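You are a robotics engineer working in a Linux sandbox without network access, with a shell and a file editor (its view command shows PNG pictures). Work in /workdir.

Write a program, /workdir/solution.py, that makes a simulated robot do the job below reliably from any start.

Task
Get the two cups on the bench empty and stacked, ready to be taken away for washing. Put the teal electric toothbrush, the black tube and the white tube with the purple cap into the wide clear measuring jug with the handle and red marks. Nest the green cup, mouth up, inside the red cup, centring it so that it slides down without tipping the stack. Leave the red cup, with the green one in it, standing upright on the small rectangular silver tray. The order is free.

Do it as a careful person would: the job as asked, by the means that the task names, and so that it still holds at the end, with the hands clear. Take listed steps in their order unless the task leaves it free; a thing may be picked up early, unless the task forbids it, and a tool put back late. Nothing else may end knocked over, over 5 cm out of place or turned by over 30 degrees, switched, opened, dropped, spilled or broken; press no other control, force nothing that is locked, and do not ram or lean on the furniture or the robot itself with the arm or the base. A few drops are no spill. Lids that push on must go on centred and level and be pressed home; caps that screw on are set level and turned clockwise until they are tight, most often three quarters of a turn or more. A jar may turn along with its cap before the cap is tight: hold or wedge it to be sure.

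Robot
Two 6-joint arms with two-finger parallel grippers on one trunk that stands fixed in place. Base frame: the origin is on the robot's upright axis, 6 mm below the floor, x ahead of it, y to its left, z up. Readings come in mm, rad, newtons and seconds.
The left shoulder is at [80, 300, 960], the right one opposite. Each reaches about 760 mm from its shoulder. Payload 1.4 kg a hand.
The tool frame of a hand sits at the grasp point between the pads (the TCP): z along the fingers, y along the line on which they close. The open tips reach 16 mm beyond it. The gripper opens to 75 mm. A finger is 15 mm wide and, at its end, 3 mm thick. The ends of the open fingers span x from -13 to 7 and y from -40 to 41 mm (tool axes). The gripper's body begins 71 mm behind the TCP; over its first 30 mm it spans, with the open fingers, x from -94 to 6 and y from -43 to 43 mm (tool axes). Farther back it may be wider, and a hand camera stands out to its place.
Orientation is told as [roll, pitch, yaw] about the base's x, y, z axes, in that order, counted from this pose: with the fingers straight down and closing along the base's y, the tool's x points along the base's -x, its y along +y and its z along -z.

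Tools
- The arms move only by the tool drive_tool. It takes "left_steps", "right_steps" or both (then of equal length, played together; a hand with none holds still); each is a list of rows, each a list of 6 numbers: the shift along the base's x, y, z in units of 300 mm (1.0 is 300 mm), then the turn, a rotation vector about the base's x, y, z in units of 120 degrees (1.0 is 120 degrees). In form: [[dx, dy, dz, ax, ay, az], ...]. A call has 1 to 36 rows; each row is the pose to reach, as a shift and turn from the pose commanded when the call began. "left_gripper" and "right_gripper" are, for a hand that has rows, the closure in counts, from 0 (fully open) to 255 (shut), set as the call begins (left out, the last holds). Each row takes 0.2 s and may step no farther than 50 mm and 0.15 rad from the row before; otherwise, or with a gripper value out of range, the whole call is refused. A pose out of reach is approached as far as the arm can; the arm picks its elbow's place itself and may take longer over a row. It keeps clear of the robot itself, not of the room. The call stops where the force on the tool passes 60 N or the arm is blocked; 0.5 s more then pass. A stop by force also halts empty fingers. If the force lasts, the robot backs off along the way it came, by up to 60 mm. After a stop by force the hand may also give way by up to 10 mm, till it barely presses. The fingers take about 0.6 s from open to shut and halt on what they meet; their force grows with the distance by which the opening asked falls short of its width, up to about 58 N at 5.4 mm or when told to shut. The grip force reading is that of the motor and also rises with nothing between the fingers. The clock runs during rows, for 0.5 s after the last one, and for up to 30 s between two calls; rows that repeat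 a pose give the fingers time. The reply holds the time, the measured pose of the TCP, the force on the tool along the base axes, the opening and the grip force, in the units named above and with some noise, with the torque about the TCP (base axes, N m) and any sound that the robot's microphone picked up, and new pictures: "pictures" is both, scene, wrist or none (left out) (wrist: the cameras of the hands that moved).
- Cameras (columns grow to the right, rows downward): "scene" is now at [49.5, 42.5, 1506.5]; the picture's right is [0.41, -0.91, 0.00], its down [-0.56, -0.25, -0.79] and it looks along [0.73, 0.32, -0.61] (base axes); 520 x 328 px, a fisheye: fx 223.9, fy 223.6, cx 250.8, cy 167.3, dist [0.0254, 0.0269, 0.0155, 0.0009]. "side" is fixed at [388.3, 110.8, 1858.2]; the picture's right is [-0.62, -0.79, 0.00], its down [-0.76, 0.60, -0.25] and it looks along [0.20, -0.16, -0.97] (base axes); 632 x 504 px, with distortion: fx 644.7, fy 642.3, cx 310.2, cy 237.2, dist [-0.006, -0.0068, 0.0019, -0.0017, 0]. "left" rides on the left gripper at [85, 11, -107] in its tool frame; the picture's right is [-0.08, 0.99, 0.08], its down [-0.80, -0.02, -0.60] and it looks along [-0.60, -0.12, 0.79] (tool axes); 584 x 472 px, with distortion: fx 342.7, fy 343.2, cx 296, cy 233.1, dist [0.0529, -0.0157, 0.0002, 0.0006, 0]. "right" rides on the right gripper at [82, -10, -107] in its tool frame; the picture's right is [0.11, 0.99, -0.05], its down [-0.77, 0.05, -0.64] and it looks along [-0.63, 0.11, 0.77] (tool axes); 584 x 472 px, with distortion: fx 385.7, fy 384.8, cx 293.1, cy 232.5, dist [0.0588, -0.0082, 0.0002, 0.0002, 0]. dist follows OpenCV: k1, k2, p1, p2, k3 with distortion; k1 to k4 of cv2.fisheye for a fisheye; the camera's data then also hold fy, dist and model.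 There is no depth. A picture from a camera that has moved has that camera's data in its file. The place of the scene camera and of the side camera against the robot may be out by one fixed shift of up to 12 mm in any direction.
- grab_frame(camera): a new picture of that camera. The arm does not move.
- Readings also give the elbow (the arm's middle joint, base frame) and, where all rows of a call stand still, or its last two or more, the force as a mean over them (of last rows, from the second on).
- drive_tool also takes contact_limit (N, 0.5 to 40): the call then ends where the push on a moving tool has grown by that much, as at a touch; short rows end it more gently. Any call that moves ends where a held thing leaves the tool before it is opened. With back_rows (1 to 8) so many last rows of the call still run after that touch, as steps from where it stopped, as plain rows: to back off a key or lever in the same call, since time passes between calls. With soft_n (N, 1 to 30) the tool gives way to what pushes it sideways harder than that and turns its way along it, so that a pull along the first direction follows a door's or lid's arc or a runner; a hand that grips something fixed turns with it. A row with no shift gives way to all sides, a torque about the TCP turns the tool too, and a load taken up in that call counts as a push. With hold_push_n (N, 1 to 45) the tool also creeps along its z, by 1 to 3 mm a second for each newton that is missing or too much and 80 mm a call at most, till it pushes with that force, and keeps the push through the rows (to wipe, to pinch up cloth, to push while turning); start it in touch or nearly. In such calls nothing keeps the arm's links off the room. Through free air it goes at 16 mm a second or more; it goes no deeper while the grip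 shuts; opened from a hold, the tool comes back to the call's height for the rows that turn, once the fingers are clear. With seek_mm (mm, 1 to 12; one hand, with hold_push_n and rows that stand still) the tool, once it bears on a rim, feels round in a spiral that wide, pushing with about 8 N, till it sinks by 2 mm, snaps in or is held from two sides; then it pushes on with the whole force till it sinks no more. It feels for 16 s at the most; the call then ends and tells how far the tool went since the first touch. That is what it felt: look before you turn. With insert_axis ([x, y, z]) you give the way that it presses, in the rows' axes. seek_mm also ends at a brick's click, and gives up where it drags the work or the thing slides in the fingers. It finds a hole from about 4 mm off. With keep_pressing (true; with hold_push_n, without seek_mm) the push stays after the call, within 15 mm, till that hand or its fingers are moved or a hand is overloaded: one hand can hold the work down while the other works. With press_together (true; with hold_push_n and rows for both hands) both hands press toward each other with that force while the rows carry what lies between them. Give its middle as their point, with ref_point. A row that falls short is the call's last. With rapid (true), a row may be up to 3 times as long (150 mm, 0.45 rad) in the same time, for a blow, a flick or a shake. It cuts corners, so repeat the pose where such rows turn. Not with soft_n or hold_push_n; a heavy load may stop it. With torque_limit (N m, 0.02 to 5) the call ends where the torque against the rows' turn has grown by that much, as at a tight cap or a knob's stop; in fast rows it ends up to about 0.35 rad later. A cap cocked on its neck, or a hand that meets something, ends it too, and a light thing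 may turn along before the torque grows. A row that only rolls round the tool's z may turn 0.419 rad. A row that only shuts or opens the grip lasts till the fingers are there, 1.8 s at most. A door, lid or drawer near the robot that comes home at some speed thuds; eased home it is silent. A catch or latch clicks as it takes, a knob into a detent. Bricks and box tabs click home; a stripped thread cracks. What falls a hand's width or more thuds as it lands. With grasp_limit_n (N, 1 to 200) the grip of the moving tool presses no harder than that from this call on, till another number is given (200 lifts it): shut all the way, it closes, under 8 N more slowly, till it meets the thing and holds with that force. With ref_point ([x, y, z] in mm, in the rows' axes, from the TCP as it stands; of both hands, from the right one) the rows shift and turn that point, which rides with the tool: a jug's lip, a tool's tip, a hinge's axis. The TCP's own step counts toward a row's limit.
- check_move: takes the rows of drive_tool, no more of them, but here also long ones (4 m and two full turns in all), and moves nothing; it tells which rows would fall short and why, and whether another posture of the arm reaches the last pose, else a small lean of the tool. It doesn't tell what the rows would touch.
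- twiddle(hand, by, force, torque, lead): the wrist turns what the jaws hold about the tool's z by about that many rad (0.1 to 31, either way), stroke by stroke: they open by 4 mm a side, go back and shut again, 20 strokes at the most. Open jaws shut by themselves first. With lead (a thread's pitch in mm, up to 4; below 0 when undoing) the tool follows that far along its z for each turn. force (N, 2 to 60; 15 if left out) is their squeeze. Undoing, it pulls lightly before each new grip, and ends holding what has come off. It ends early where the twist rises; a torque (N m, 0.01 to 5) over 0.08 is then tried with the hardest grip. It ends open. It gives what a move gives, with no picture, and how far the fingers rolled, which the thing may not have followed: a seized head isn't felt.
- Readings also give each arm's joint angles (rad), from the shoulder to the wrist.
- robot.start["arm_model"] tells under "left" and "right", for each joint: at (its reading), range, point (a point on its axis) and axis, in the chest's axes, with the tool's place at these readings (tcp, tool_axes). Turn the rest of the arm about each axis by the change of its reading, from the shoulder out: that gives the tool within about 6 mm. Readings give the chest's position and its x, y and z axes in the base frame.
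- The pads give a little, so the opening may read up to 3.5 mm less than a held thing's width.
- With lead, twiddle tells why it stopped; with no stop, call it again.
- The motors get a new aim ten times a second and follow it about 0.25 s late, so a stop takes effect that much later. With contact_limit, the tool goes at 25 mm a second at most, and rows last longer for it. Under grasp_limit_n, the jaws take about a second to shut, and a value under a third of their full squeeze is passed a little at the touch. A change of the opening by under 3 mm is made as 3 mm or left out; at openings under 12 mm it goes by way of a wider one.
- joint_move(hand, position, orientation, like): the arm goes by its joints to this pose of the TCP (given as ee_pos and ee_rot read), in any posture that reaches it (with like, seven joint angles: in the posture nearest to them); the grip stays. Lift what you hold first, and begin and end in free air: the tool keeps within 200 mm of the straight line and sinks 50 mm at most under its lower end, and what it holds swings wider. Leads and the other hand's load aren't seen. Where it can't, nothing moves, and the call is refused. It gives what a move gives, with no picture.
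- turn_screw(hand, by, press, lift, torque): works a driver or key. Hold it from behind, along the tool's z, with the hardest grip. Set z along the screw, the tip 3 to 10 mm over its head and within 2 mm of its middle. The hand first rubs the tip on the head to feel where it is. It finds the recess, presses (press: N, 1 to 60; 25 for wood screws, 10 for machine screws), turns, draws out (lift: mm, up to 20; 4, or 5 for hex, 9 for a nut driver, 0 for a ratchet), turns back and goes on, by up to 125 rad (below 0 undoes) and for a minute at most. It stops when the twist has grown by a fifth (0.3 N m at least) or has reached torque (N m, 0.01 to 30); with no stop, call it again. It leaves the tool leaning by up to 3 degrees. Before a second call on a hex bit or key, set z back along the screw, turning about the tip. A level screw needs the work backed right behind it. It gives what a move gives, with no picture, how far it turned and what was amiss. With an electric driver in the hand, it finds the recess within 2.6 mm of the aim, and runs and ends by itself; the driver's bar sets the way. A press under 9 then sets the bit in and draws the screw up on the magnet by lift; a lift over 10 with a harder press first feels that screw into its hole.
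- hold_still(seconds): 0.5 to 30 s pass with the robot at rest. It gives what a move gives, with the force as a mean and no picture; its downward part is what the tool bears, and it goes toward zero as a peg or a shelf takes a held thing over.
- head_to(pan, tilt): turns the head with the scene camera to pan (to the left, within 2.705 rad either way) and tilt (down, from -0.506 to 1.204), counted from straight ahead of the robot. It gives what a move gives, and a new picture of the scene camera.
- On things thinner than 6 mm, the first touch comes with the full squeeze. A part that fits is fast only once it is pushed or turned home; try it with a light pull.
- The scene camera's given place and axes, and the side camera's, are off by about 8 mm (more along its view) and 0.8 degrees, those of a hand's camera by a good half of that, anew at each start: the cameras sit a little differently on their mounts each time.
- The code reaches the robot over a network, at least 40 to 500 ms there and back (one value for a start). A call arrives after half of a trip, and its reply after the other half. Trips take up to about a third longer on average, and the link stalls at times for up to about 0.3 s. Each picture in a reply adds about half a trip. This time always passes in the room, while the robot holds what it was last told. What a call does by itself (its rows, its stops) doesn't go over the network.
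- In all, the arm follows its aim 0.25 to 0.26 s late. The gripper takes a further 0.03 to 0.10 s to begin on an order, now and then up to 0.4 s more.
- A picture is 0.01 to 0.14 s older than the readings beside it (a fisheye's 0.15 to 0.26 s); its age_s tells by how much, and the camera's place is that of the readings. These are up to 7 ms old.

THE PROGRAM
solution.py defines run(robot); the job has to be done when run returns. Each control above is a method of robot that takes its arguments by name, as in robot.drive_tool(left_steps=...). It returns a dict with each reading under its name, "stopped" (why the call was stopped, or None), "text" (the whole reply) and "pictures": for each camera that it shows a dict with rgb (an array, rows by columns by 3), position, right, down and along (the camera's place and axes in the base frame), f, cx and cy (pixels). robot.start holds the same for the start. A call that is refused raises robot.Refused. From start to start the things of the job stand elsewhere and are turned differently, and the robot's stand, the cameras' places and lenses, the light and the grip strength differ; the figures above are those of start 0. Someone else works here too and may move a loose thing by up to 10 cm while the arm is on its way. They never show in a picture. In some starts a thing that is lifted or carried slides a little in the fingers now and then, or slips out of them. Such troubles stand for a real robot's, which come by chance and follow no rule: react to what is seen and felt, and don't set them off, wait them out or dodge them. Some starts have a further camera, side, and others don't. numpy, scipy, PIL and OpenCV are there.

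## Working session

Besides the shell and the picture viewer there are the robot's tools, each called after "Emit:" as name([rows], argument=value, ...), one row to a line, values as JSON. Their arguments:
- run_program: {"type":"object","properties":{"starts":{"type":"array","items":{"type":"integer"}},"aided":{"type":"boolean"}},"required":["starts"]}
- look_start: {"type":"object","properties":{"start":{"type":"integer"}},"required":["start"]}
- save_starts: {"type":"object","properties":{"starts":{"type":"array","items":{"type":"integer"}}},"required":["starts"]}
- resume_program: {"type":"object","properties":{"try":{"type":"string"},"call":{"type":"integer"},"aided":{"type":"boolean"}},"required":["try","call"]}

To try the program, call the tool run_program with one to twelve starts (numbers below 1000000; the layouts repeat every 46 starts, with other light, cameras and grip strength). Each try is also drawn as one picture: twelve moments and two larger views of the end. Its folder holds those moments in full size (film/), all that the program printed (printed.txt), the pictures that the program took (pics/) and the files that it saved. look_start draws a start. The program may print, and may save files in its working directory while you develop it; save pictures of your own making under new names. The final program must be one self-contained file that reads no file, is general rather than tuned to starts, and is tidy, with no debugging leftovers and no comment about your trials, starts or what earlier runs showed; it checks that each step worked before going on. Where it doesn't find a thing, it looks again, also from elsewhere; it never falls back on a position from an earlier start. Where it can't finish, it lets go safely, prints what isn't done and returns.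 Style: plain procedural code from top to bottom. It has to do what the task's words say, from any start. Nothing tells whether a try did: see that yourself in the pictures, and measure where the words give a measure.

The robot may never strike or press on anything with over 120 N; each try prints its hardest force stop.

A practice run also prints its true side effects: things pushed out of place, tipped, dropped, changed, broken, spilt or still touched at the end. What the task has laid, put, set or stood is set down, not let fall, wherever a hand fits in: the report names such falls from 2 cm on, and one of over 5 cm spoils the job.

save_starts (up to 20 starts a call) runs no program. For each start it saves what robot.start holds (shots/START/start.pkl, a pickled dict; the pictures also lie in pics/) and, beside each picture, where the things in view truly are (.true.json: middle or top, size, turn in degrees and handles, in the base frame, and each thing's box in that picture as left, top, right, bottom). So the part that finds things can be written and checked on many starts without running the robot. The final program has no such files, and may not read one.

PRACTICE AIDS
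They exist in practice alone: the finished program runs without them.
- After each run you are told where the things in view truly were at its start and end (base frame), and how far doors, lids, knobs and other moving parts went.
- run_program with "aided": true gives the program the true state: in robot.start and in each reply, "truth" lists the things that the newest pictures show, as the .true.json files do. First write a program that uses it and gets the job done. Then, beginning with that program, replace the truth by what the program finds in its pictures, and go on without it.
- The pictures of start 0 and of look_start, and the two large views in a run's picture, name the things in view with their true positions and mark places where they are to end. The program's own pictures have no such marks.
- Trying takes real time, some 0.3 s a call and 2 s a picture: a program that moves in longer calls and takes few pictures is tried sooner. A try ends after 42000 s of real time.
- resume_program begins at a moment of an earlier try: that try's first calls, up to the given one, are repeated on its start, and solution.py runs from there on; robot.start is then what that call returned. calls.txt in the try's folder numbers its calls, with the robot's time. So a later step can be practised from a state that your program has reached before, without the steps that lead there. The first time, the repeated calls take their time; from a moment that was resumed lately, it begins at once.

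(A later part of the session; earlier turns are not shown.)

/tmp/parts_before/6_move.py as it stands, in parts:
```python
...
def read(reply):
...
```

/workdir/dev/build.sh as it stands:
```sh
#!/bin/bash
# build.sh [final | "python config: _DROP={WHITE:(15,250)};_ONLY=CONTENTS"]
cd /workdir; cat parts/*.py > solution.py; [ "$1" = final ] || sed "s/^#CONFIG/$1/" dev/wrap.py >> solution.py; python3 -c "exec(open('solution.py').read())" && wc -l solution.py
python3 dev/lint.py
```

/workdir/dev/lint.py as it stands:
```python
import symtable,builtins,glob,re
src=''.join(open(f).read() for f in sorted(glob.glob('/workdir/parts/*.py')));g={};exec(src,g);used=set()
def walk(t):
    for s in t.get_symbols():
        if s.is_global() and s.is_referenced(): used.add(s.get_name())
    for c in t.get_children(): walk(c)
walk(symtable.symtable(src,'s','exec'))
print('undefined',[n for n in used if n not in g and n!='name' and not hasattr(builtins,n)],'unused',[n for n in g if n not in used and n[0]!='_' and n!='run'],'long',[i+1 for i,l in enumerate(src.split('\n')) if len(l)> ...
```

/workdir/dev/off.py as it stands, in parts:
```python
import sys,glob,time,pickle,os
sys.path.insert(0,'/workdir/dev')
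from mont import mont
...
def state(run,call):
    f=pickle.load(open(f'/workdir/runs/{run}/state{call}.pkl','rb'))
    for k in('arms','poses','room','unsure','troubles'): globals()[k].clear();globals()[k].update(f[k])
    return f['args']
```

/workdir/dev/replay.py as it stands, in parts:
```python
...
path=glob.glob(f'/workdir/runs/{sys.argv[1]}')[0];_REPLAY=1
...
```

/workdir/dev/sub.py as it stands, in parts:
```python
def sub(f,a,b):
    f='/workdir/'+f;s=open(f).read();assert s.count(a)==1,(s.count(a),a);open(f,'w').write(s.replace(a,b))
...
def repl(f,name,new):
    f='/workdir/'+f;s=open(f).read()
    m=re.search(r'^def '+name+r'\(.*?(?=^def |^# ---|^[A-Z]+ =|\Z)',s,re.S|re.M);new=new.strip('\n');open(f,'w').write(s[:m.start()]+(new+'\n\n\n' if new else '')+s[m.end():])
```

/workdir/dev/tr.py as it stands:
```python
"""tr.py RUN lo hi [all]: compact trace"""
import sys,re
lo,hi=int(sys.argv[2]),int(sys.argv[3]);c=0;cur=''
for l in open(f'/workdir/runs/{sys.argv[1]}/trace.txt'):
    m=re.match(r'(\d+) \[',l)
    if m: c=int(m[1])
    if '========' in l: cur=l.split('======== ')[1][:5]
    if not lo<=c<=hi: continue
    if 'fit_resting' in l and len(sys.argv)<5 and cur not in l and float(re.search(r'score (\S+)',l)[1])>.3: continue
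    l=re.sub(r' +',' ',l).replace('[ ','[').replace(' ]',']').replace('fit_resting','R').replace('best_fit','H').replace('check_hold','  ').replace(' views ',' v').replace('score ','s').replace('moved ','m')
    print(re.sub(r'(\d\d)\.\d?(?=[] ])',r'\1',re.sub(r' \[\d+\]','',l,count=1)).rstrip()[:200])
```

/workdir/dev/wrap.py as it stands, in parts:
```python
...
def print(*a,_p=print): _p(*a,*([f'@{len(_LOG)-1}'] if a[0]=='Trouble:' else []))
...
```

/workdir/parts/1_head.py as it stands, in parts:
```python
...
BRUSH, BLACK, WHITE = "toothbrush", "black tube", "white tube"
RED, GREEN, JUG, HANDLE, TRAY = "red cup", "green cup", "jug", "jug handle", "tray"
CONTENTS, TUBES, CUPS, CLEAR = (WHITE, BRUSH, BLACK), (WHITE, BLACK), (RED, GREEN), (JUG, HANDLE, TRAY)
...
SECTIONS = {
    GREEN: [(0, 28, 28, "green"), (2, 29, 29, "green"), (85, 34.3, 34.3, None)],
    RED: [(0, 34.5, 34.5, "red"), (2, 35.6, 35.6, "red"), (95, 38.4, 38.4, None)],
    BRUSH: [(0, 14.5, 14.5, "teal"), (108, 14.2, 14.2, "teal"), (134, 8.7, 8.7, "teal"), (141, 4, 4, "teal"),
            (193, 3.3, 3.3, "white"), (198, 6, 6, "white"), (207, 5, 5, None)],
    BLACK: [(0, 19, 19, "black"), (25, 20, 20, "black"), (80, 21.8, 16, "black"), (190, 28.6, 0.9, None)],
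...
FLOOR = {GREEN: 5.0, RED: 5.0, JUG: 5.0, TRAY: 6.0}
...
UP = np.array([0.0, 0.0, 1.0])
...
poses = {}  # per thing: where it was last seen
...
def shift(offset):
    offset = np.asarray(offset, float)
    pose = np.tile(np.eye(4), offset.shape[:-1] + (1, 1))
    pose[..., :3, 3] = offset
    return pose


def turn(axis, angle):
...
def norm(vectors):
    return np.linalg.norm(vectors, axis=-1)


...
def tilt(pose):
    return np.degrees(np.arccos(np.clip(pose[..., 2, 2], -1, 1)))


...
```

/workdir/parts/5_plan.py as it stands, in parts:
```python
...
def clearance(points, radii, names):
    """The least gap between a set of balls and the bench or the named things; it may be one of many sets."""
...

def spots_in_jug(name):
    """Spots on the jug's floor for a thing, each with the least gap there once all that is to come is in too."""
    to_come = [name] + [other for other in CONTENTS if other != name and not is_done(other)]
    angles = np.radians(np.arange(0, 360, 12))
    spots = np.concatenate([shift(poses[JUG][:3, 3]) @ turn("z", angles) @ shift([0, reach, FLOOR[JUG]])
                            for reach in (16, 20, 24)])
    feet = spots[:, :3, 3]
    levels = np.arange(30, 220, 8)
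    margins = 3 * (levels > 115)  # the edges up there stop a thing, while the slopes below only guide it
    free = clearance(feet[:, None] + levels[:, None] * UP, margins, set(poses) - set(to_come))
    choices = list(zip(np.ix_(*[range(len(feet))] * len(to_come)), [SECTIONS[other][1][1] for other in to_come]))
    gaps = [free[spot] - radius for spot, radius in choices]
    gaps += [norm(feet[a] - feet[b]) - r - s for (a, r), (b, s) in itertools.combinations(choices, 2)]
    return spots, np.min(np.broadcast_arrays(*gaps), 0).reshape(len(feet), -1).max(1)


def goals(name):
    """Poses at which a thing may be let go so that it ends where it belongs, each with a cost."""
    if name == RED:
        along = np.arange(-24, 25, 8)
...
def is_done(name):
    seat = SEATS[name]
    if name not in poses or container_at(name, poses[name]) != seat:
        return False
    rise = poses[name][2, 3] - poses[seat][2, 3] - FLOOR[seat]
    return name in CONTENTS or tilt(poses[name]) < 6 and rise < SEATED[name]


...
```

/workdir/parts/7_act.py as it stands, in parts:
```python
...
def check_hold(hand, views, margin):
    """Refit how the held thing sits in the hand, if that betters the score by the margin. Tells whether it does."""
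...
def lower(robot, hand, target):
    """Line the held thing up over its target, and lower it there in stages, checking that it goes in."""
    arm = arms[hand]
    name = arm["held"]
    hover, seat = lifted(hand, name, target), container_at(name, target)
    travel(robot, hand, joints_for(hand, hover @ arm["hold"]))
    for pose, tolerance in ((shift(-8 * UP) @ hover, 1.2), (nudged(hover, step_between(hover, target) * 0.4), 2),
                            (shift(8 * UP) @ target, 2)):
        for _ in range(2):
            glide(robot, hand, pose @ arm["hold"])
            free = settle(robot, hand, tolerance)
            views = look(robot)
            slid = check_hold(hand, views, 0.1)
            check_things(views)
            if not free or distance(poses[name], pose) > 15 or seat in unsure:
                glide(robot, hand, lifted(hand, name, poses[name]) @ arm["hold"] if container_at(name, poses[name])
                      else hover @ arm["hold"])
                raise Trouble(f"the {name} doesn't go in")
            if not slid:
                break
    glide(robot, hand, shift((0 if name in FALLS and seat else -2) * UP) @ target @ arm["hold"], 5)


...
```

```bash
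cd /workdir; cat > /tmp/e.py <<'E'
import sys;sys.path.insert(0,'/workdir/dev')
from sub import *
repl('parts/5_plan.py','spots_in_jug','''
def spots_in_jug(name):
    """Spots on the jug's floor for a thing, each with the least gap there once all that is to come is in too.

    Overlaps with top edges count for more: these stop a thing, while the slopes below only guide it.
    """
    to_come = [name] + [other for other in CONTENTS if other != name and not is_done(other)]
    angles = np.radians(np.arange(0, 360, 12))
    spots = np.concatenate([shift(poses[JUG][:3, 3]) @ turn("z", angles) @ shift([0, reach, FLOOR[JUG]])
                            for reach in (16, 20, 24)])
    feet = spots[:, :3, 3]
    slopes, edges = (clearance(feet[:, None] + np.arange(low, high, 8)[:, None] * UP, margin, set(poses) - set(to_come))
                     for low, high, margin in ((30, 118, 0), (118, 220, 3)))
    choices = list(zip(np.ix_(*[range(len(feet))] * len(to_come)), [SECTIONS[other][1][1] for other in to_come]))
    gaps = [np.minimum(slopes, edges)[spot] - radius for spot, radius in choices]
    gaps += [norm(feet[a] - feet[b]) - r - s for (a, r), (b, s) in itertools.combinations(choices, 2)]
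    overlaps = sum(np.maximum(radius - edges[spot], 0) for spot, radius in choices)
    return spots, (np.min(np.broadcast_arrays(*gaps), 0) - overlaps).reshape(len(feet), -1).max(1)
''')
sub('parts/7_act.py','slid = check_hold(hand, views, 0.1)','slid = check_hold(hand, views, 0.1 if tilt(pose) < 5 else 0.02)  # held aslant, a thing readily swings')
E
python3 /tmp/e.py; cat > /tmp/g.py <<'E'
exec(open('/workdir/dev/off.py').read())
def show(name):
    spots,gaps=spots_in_jug(name)
    print([(np.round(s).tolist(),round(g)) for s,g in sorted(zip(spots[:,:2,3].tolist(),gaps),key=lambda a:-a[1])[:8]])
    return spots[gaps.argmax()]
state('051_start107',284);show(BLACK)
state('051_start107',215)
for w in ([660,-241],[664,-248]):
    poses[WHITE][:2,3]=w;poses[JUG][:2,3]=[661,-252];keep=poses[BRUSH];poses[BRUSH]=show(BRUSH);show(BLACK);poses[BRUSH]=keep
E
python3 /tmp/g.py; python3 dev/tr.py 051_start109 315 848 | grep -v "False\|glide\|settle" | cut -c1-150
```

```text
[([642.0, -236.0], -21), ([660.0, -276.0], -22), ([684.0, -255.0], -23), ([683.0, -260.0], -23), ([639.0, -240.0], -23), ([684.0, -250.0], -24), ([681.0, -264.0], -25), ([683.0, -245.0], -26)]
[([637.0, -249.0], -13), ([637.0, -255.0], -13), ([638.0, -259.0], -13), ([640.0, -264.0], -13), ([638.0, -245.0], -13), ([684.0, -259.0], -13), ([685.0, -255.0], -13), ([685.0, -249.0], -13)]
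[([684.0, -259.0], -13), ([685.0, -255.0], -13), ([682.0, -264.0], -14), ([685.0, -249.0], -15), ([679.0, -268.0], -17), ([684.0, -245.0], -17), ([675.0, -271.0], -19), ([651.0, -274.0], -20)]
[([685.0, -255.0], -11), ([685.0, -249.0], -12), ([684.0, -259.0], -13), ([640.0, -240.0], -13), ([643.0, -268.0], -13), ([684.0, -245.0], -13), ([643.0, -236.0], -13), ([647.0, -271.0], -14)]
[([637.0, -255.0], -10), ([638.0, -259.0], -10), ([637.0, -249.0], -11), ([640.0, -264.0], -11), ([638.0, -245.0], -13), ([643.0, -268.0], -14), ([640.0, -240.0], -17), ([647.0, -271.0], -17)]
318 R red c [690 56 866] tilt 0.0 err [-1.9 2.3 0.5] ttilt 0 s0.59 m1.2 v2
322 set_fingers left 0 -> 7.9 F 32.9
323 STOP stopped in row 7 (left hand): the held thing left the tool; the commanded pose is now the measured one ['left_ft_force: [1.2, 1.0, -0.8]', 'l
Trouble: the red cup slipped out of the fingers @323
324 set_fingers left 9 -> 10 F 0.0
336 R red c [704 49 867] tilt 0.0 err [0.3 0.8 0.8] ttilt 0 s0.63 m1.4 v6
336 plan_move ======== red cup left cost 13 width 9 [726 76 907] h-33 p65 stop None
337 set_fingers left 31 -> 31 F 0.1
339 R red c [704 47 867] tilt 0.0 err [0.1 -1.1 0.9] ttilt 0 s0.59 m1.9 v1
344 R red c [704 49 866] tilt 0.0 err [-0.3 1. 0.2] ttilt 0 s0.63 m0.8 v3
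348 R red c [704 51 867] tilt 0.0 err [0.2 2.1 0.9] ttilt 0 s0.52 m1.3 v2
351 set_fingers left 0 -> 7.2 F 31.5
355 H red c [712 44 896] tilt 11 err [-3. 1.3 0.9] ttilt 12 s0.51 m25 v2
355    True gap 7.2 hold [21 27 88] h-34 p54
365 H red c [576 -72 894] tilt 4.0 err [-0.3 1.9 1.8] ttilt 4 s0.65 m9.0 v3
365    True gap 6.6 hold [21 28 90] h-37 p50
371 H red c [567 -45 889] tilt 0.6 err [-1.1 2.2 1.3] ttilt 0 s0.59 m1.2 v2
375 H red c [568 -46 886] tilt 0.3 err [-0.8 2.7 1.5] ttilt 0 s0.58 m1.0 v2
378 H red c [569 -47 876] tilt 0.2 err [-0.3 0.8 1.6] ttilt 0 s0.59 m1.3 v2
380 set_fingers left 16 -> 15 F 0.0
384 R red c [570 -46 868] tilt 0.0 err [-0.5 2.4 1.8] ttilt 0 s0.64 m1.1 v2
384 plan_move ======== red cup left cost 7.5 width 7 [544 -70 909] h-47 p60 stop None
385 set_fingers left 29 -> 29 F 0.0
388 R red c [570 -47 867] tilt 0.0 err [0.1 1.4 1.5] ttilt 0 s0.67 m1.1 v1
394 R red c [571 -46 867] tilt 0.0 err [1.1 2.8 0.9] ttilt 0 s0.64 m1.8 v3
397 R red c [570 -46 866] tilt 0.0 err [0.1 2.6 0.2] ttilt 0 s0.54 m1.2 v2
401 set_fingers left 0 -> 7.5 F 39.4
404 H red c [571 -47 898] tilt 3.1 err [-0.1 0.3 1.8] ttilt 4 s0.55 m2.1 v2
409 travel left miss [1. 0.5 7.3] [-0. -0.9 -0.1] lead [0. -0.5 -0.3 -1.1 0. 0.] F [-7.2, -0.3, -2.3]
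414 H red c [752 223 912] tilt 10 err [-1.7 -1.3 1.8] ttilt 11 s0.65 m14 v3
414    True gap 5.6 hold [-32 -7.2 88] h-77 p50
424 H red c [572 -21 896] tilt 0.8 err [0.7 1.3 2.5] ttilt 1 s0.70 m2.4 v3
424    True gap 5.5 hold [-32 -6.5 90] h-77 p50
433 H red c [572 -19 891] tilt 1.2 err [1.6 2.7 1.6] ttilt 1 s0.64 m2.1 v2
436 H red c [572 -19 885] tilt 1.6 err [1.9 1.9 1.1] ttilt 1 s0.65 m2.8 v2
439 H red c [571 -19 876] tilt 1.4 err [1.4 2. 0.5] ttilt 1 s0.63 m2.5 v2
441 set_fingers left 14 -> 14 F 0.1
445 R red c [573 -20 867] tilt 0.0 err [2.8 1.3 1.1] ttilt 0 s0.69 m1.8 v2
445 plan_move ======== red cup left cost 7.6 width 7 [560 -53 908] h-23 p60 stop None
446 set_fingers left 29 -> 29 F 0.0
449 R red c [571 -20 867] tilt 0.0 err [1.5 1.7 1.2] ttilt 0 s0.70 m1.3 v1
454 R red c [571 -21 867] tilt 0.0 err [0.9 0.4 0.7] ttilt 0 s0.69 m2.2 v3
457 R red c [570 -21 866] tilt 0.0 err [0.4 0.5 0.2] ttilt 0 s0.60 m0.7 v2
461 set_fingers left 0 -> 7.3 F 44.5
464 H red c [574 -24 897] tilt 4.5 err [-0.8 0.4 1.4] ttilt 5 s0.62 m12 v2
464    True gap 7.3 hold [-29 -16 88] h-61 p56
468 travel left miss [1.5 0.5 7.6] [-0.3 -0.9 0.1] lead [0. -0.5 -0.3 -1.1 0. 0.] F [-9.8, -0.3, -2.6]
474 H red c [749 246 911] tilt 10 err [-2.8 -1. 2.4] ttilt 10 s0.63 m16 v3
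474    True gap 6.4 hold [-30 -17 89] h-59 p46
484 H red c [573 -21 897] tilt 0.6 err [0.8 1.8 1.8] ttilt 0 s0.61 m3.0 v3
484    True gap 6.3 hold [-31 -17 91] h-58 p46
489 H red c [571 -18 889] tilt 0.6 err [2.8 4.1 2.2] ttilt 0 s0.56 m1.4 v2
492 H red c [572 -18 886] tilt 0.8 err [3. 3.8 1.4] ttilt 1 s0.57 m1.7 v2
496 H red c [571 -18 876] tilt 1.0 err [2.3 3.6 1.1] ttilt 1 s0.58 m1.8 v2
498 set_fingers left 15 -> 15 F 0.0
502 R red c [569 -22 867] tilt 0.0 err [-0.3 2.5 1.2] ttilt 0 s0.59 m3.7 v2
502 plan_move ======== red cup left cost 7.6 width 7 [551 -52 908] h-31 p60 stop None
503 set_fingers left 29 -> 29 F 0.0
505 R red c [570 -22 867] tilt 0.0 err [0.7 2.6 1.1] ttilt 0 s0.68 m1.0 v1
510 R red c [569 -23 866] tilt 0.0 err [0.1 1.7 0.5] ttilt 0 s0.69 m1.2 v3
513 R red c [568 -23 866] tilt 0.0 err [-0.9 1.8 -0.3] ttilt 0 s0.62 m1.2 v2
516 set_fingers left 0 -> 7.2 F 40.3
519 H red c [568 -24 898] tilt 1.1 err [-0.1 -0.3 1.7] ttilt 2 s0.61 m1.9 v2
528 H red c [744 233 912] tilt 1.7 err [-1.9 -0.6 1.6] ttilt 3 s0.64 m2.1 v3
528    True gap 7.0 hold [-23 -25 89] h-48 p60
529 travel left miss [0.7 -1.8 8.5] [-0.2 -0.9 -0.3] lead [0. -0.5 -0.3 -1.1 0. 0.] F [-8.1, 1.5, -1.5]
534 H red c [742 235 898] tilt 0.6 err [-3.9 -0.3 1.5] ttilt 2 s0.59 m1.0 v2
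538 H red c [742 236 893] tilt 0.2 err [-2.8 0.4 1.3] ttilt 1 s0.59 m0.6 v2
542 H red c [742 236 883] tilt 0.8 err [-3.7 0.2 0.6] ttilt 2 s0.54 m1.0 v2
544 set_fingers left 16 -> 15 F 0.0
548 R red c [743 234 873] tilt 0.0 err [-2.1 -0.9 2.8] ttilt 0 s0.58 m2.2 v2
548 plan_move ======== green cup left cost 24 width 6 [585 104 903] h-50 p65 stop None
549 set_fingers left 28 -> 27 F 0.0
556 R green [563 84 862] tilt 0.0 err [1.3 2.2 1.3] ttilt 0 s0.50 m1.9 v3
559 R green [563 82 862] tilt 0.0 err [1.2 1. 1.2] ttilt 0 s0.51 m1.2 v2
562 set_fingers left 0 -> 6.2 F 47.5
566 H green [565 78 885] tilt 4.8 err [1.2 2.7 2.] ttilt 6 s0.58 m12 v2
566    True gap 4.4 hold [22 24 88] h-53 p60
575 H green [591 104 890] tilt 1.4 err [0.2 0.7 2.3] ttilt 1 s0.49 m2.0 v3
575    True gap 4.4 hold [23 24 86] h-53 p58
582 H green [572 54 885] tilt 2.7 err [2.7 1.6 4.7] ttilt 1 s0.47 m4.0 v2
585 H green [571 55 881] tilt 3.2 err [3.1 1.2 3.1] ttilt 1 s0.47 m4.1 v2
589 H green [573 54 872] tilt 3.4 err [3.2 0.3 4.3] ttilt 1 s0.45 m4.8 v2
591 set_fingers left 13 -> 13 F 0.0
595 R green [572 54 862] tilt 0.0 err [1.4 1.6 1.5] ttilt 0 s0.52 m1.1 v2
595 plan_move ======== green cup left cost 24 width 6 [591 79 903] h-41 p65 stop None
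596 set_fingers left 28 -> 28 F 0.1
604 R green [571 54 862] tilt 0.0 err [0.4 1.9 1.1] ttilt 0 s0.49 m1.2 v3
607 R green [571 55 862] tilt 0.0 err [0.3 2.2 0.7] ttilt 0 s0.50 m0.5 v2
611 set_fingers left 0 -> 7.0 F 45.2
615 H green [579 52 888] tilt 7.9 err [1.5 3.2 1.9] ttilt 10 s0.56 m15 v2
615    True gap 5.3 hold [31 4.4 85] h-93 p57
623 H green [571 76 893] tilt 2.0 err [0.6 -0.3 3.4] ttilt 2 s0.53 m5.7 v3
623    True gap 4.7 hold [33 4.1 86] h-93 p55
628 H green [570 79 883] tilt 0.8 err [0.7 -0.2 2.2] ttilt 0 s0.47 m1.9 v2
632 H green [569 79 878] tilt 0.9 err [0.5 -0.1 2.3] ttilt 0 s0.47 m2.0 v2
636 H green [570 79 870] tilt 1.0 err [0.8 -0.6 2.6] ttilt 0 s0.42 m2.2 v2
638 set_fingers left 14 -> 13 F 0.1
642 R green [572 80 862] tilt 0.0 err [0. 1.2 1.5] ttilt 0 s0.54 m3.5 v2
642 plan_move ======== green cup left cost 24 width 6 [591 105 903] h-42 p65 stop None
643 set_fingers left 28 -> 28 F 0.1
651 R green [572 81 862] tilt 0.0 err [-0. 2.3 1.3] ttilt 0 s0.52 m1.2 v3
654 R green [572 81 862] tilt 0.0 err [-0.3 2.4 1.] ttilt 0 s0.51 m0.4 v2
654 R tooth [648 -202 924] tilt 0.0 err [0.6 0.5 -2.2] ttilt 0 s0.30 m1.2 v2
657 set_fingers left 0 -> 4.1 F 32.6
661 H green [570 81 886] tilt 2.0 err [0.7 0.2 2.9] ttilt 1 s0.50 m4.4 v2
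670 H green [744 237 981] tilt 6.3 err [-0.5 -0.6 2.7] ttilt 6 s0.51 m15 v3
671 travel left miss [-3.4 1.4 -7.8] [0.2 1.4 -0.] lead [0. -0.6 -0.4 -1.4 0.1 -0.] F [2.1, -0.1, -2.0]
676 H green [748 237 977] tilt 9.4 err [-1.5 -0.1 4.7] ttilt 6 s0.46 m17 v2
676    True gap 2.2 hold [28 -17 94] h-125 p57
Trouble: the left arm can't reach @676
684 H green [571 79 894] tilt 2.8 err [1.1 0.2 3.2] ttilt 4 s0.52 m2.6 v3
684    True gap 2.2 hold [30 -17 94] h-128 p60
689 H green [572 56 885] tilt 2.9 err [4.3 1.2 4.3] ttilt 1 s0.45 m5.2 v2
690 STOP stopped in row 4 (left hand): the held thing left the tool; the commanded pose is now the measured one ['left_ft_force: [-0.4, 0.2, 0.0]', 'l
Trouble: the green cup slipped out of the fingers @690
691 set_fingers left 9 -> 10 F 0.1
704 R green [576 72 862] tilt 0.0 err [1.4 -0.1 1.] ttilt 0 s0.47 m0.3 v6
704 plan_move ======== green cup left cost 24 width 6 [595 98 903] h-42 p65 stop None
705 set_fingers left 28 -> 28 F 0.0
713 R green [577 73 862] tilt 0.0 err [1.6 0.7 1.1] ttilt 0 s0.49 m0.9 v3
718 R green [576 73 862] tilt 0.0 err [1.3 0.8 0.8] ttilt 0 s0.40 m0.5 v2
718 R tooth [647 -202 924] tilt 0.0 err [0.1 0.6 -2.3] ttilt 0 s0.29 m0.7 v2
721 set_fingers left 0 -> 5.6 F 33.4
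725 H green [578 71 882] tilt 2.0 err [1.1 0.8 3.1] ttilt 2 s0.40 m9.2 v2
728 STOP stopped in row 10 (left hand): the held thing left the tool; the commanded pose is now the measured one ['left_ft_force: [1.5, 0.2, 0.2]', 'l
Trouble: the green cup slipped out of the fingers @728
729 set_fingers left 9 -> 10 F 0.1
741 R white [678 -217 886] tilt 0.0 err [-3.1 2.4 0.6] ttilt 0 dyaw 0 s0.26 m0.6 v6
741 R green [658 103 862] tilt 0.0 err [0.3 0.2 1.4] ttilt 0 s0.42 m1.0 v6
741 plan_move ======== green cup left cost 24 width 6 [657 134 903] h-3 p65 stop None
742 set_fingers left 28 -> 28 F 0.1
750 R green [659 104 862] tilt 0.0 err [0.7 1.3 0.9] ttilt 0 s0.47 m1.3 v3
753 R green [658 103 862] tilt 0.0 err [-0.2 0.4 1.4] ttilt 0 s0.44 m1.4 v2
756 set_fingers left 0 -> 5.7 F 33.2
761 H green [658 100 887] tilt 0.5 err [-0.1 -0. 3.3] ttilt 2 s0.42 m6.0 v2
770 H green [745 229 990] tilt 1.3 err [-2.7 -0.2 2.1] ttilt 1 s0.46 m5.9 v3
770    True gap 4.8 hold [3.4 32 88] h-12 p64
780 H green [572 86 885] tilt 4.7 err [-0.3 3.1 1.3] ttilt 3 s0.43 m6.8 v3
780    True gap 2.3 hold [2. 32 92] h-15 p68
790 H green [743 234 989] tilt 4.3 err [-1.9 0. 1.8] ttilt 4 s0.49 m6.3 v3
796 H green [744 236 981] tilt 4.8 err [-4. -0.4 1.6] ttilt 5 s0.47 m6.2 v2
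803 H green [745 239 946] tilt 6.4 err [-1.6 1.3 2.9] ttilt 5 s0.46 m6.8 v2
803    True gap 2.2 hold [4.1 33 93] h-13 p63
806 H green [744 234 948] tilt 1.2 err [-4.3 -0.1 2.5] ttilt 2 s0.44 m2.4 v2
810 H green [743 237 891] tilt 2.3 err [-4. 1.7 1.8] ttilt 2 s0.43 m4.1 v2
812 set_fingers left 11 -> 11 F 0.2
814 green_rise 1.0
815 set_fingers left 20 -> 20 F 0.0
819 green_rise 0
819 R green [750 235 872] tilt 0.0 err [-0.8 0. 2.] ttilt 0 s1.00 m4.0 v2
842 green_rise 2.0
842 R green [749 236 873] tilt 0.0 err [-2. 0.1 3.3] ttilt 0 s1.00 m1.8 v4
Done.
```

```bash
cd /workdir; grep -h "^GRIP_FORCE" runs/*/solution.py | uniq -c
```

```text
    140 GRIP_FORCE = {WHITE: 15, BLACK: 20, BRUSH: 25, RED: 35, GREEN: 35}
      8 GRIP_FORCE = {WHITE: 6, BLACK: 20, BRUSH: 25, RED: 35, GREEN: 35}
```

```bash
cd /workdir; dev/build.sh; ls runs | sed 's/.*start//' | sort -n | uniq | tr '\n' ' '; df -h /workdir | tail -1
```

```text
1783 solution.py
undefined [] unused ['build_edges'] long []
0 1 2 3 4 5 6 7 8 9 10 11 12 13 14 15 16 17 18 19 20 21 22 23 24 25 26 27 28 29 30 31 32 33 34 35 46 47 48 49 50 51 52 53 54 55 56 57 58 59 60 61 62 63 64 65 66 67 68 69 70 71 72 73 74 75 76 77 78 79 80 81 93 94 95 100 101 107 109 110 112 116 122 123 127 /dev/vda        252G   19G   63G  24% /
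```

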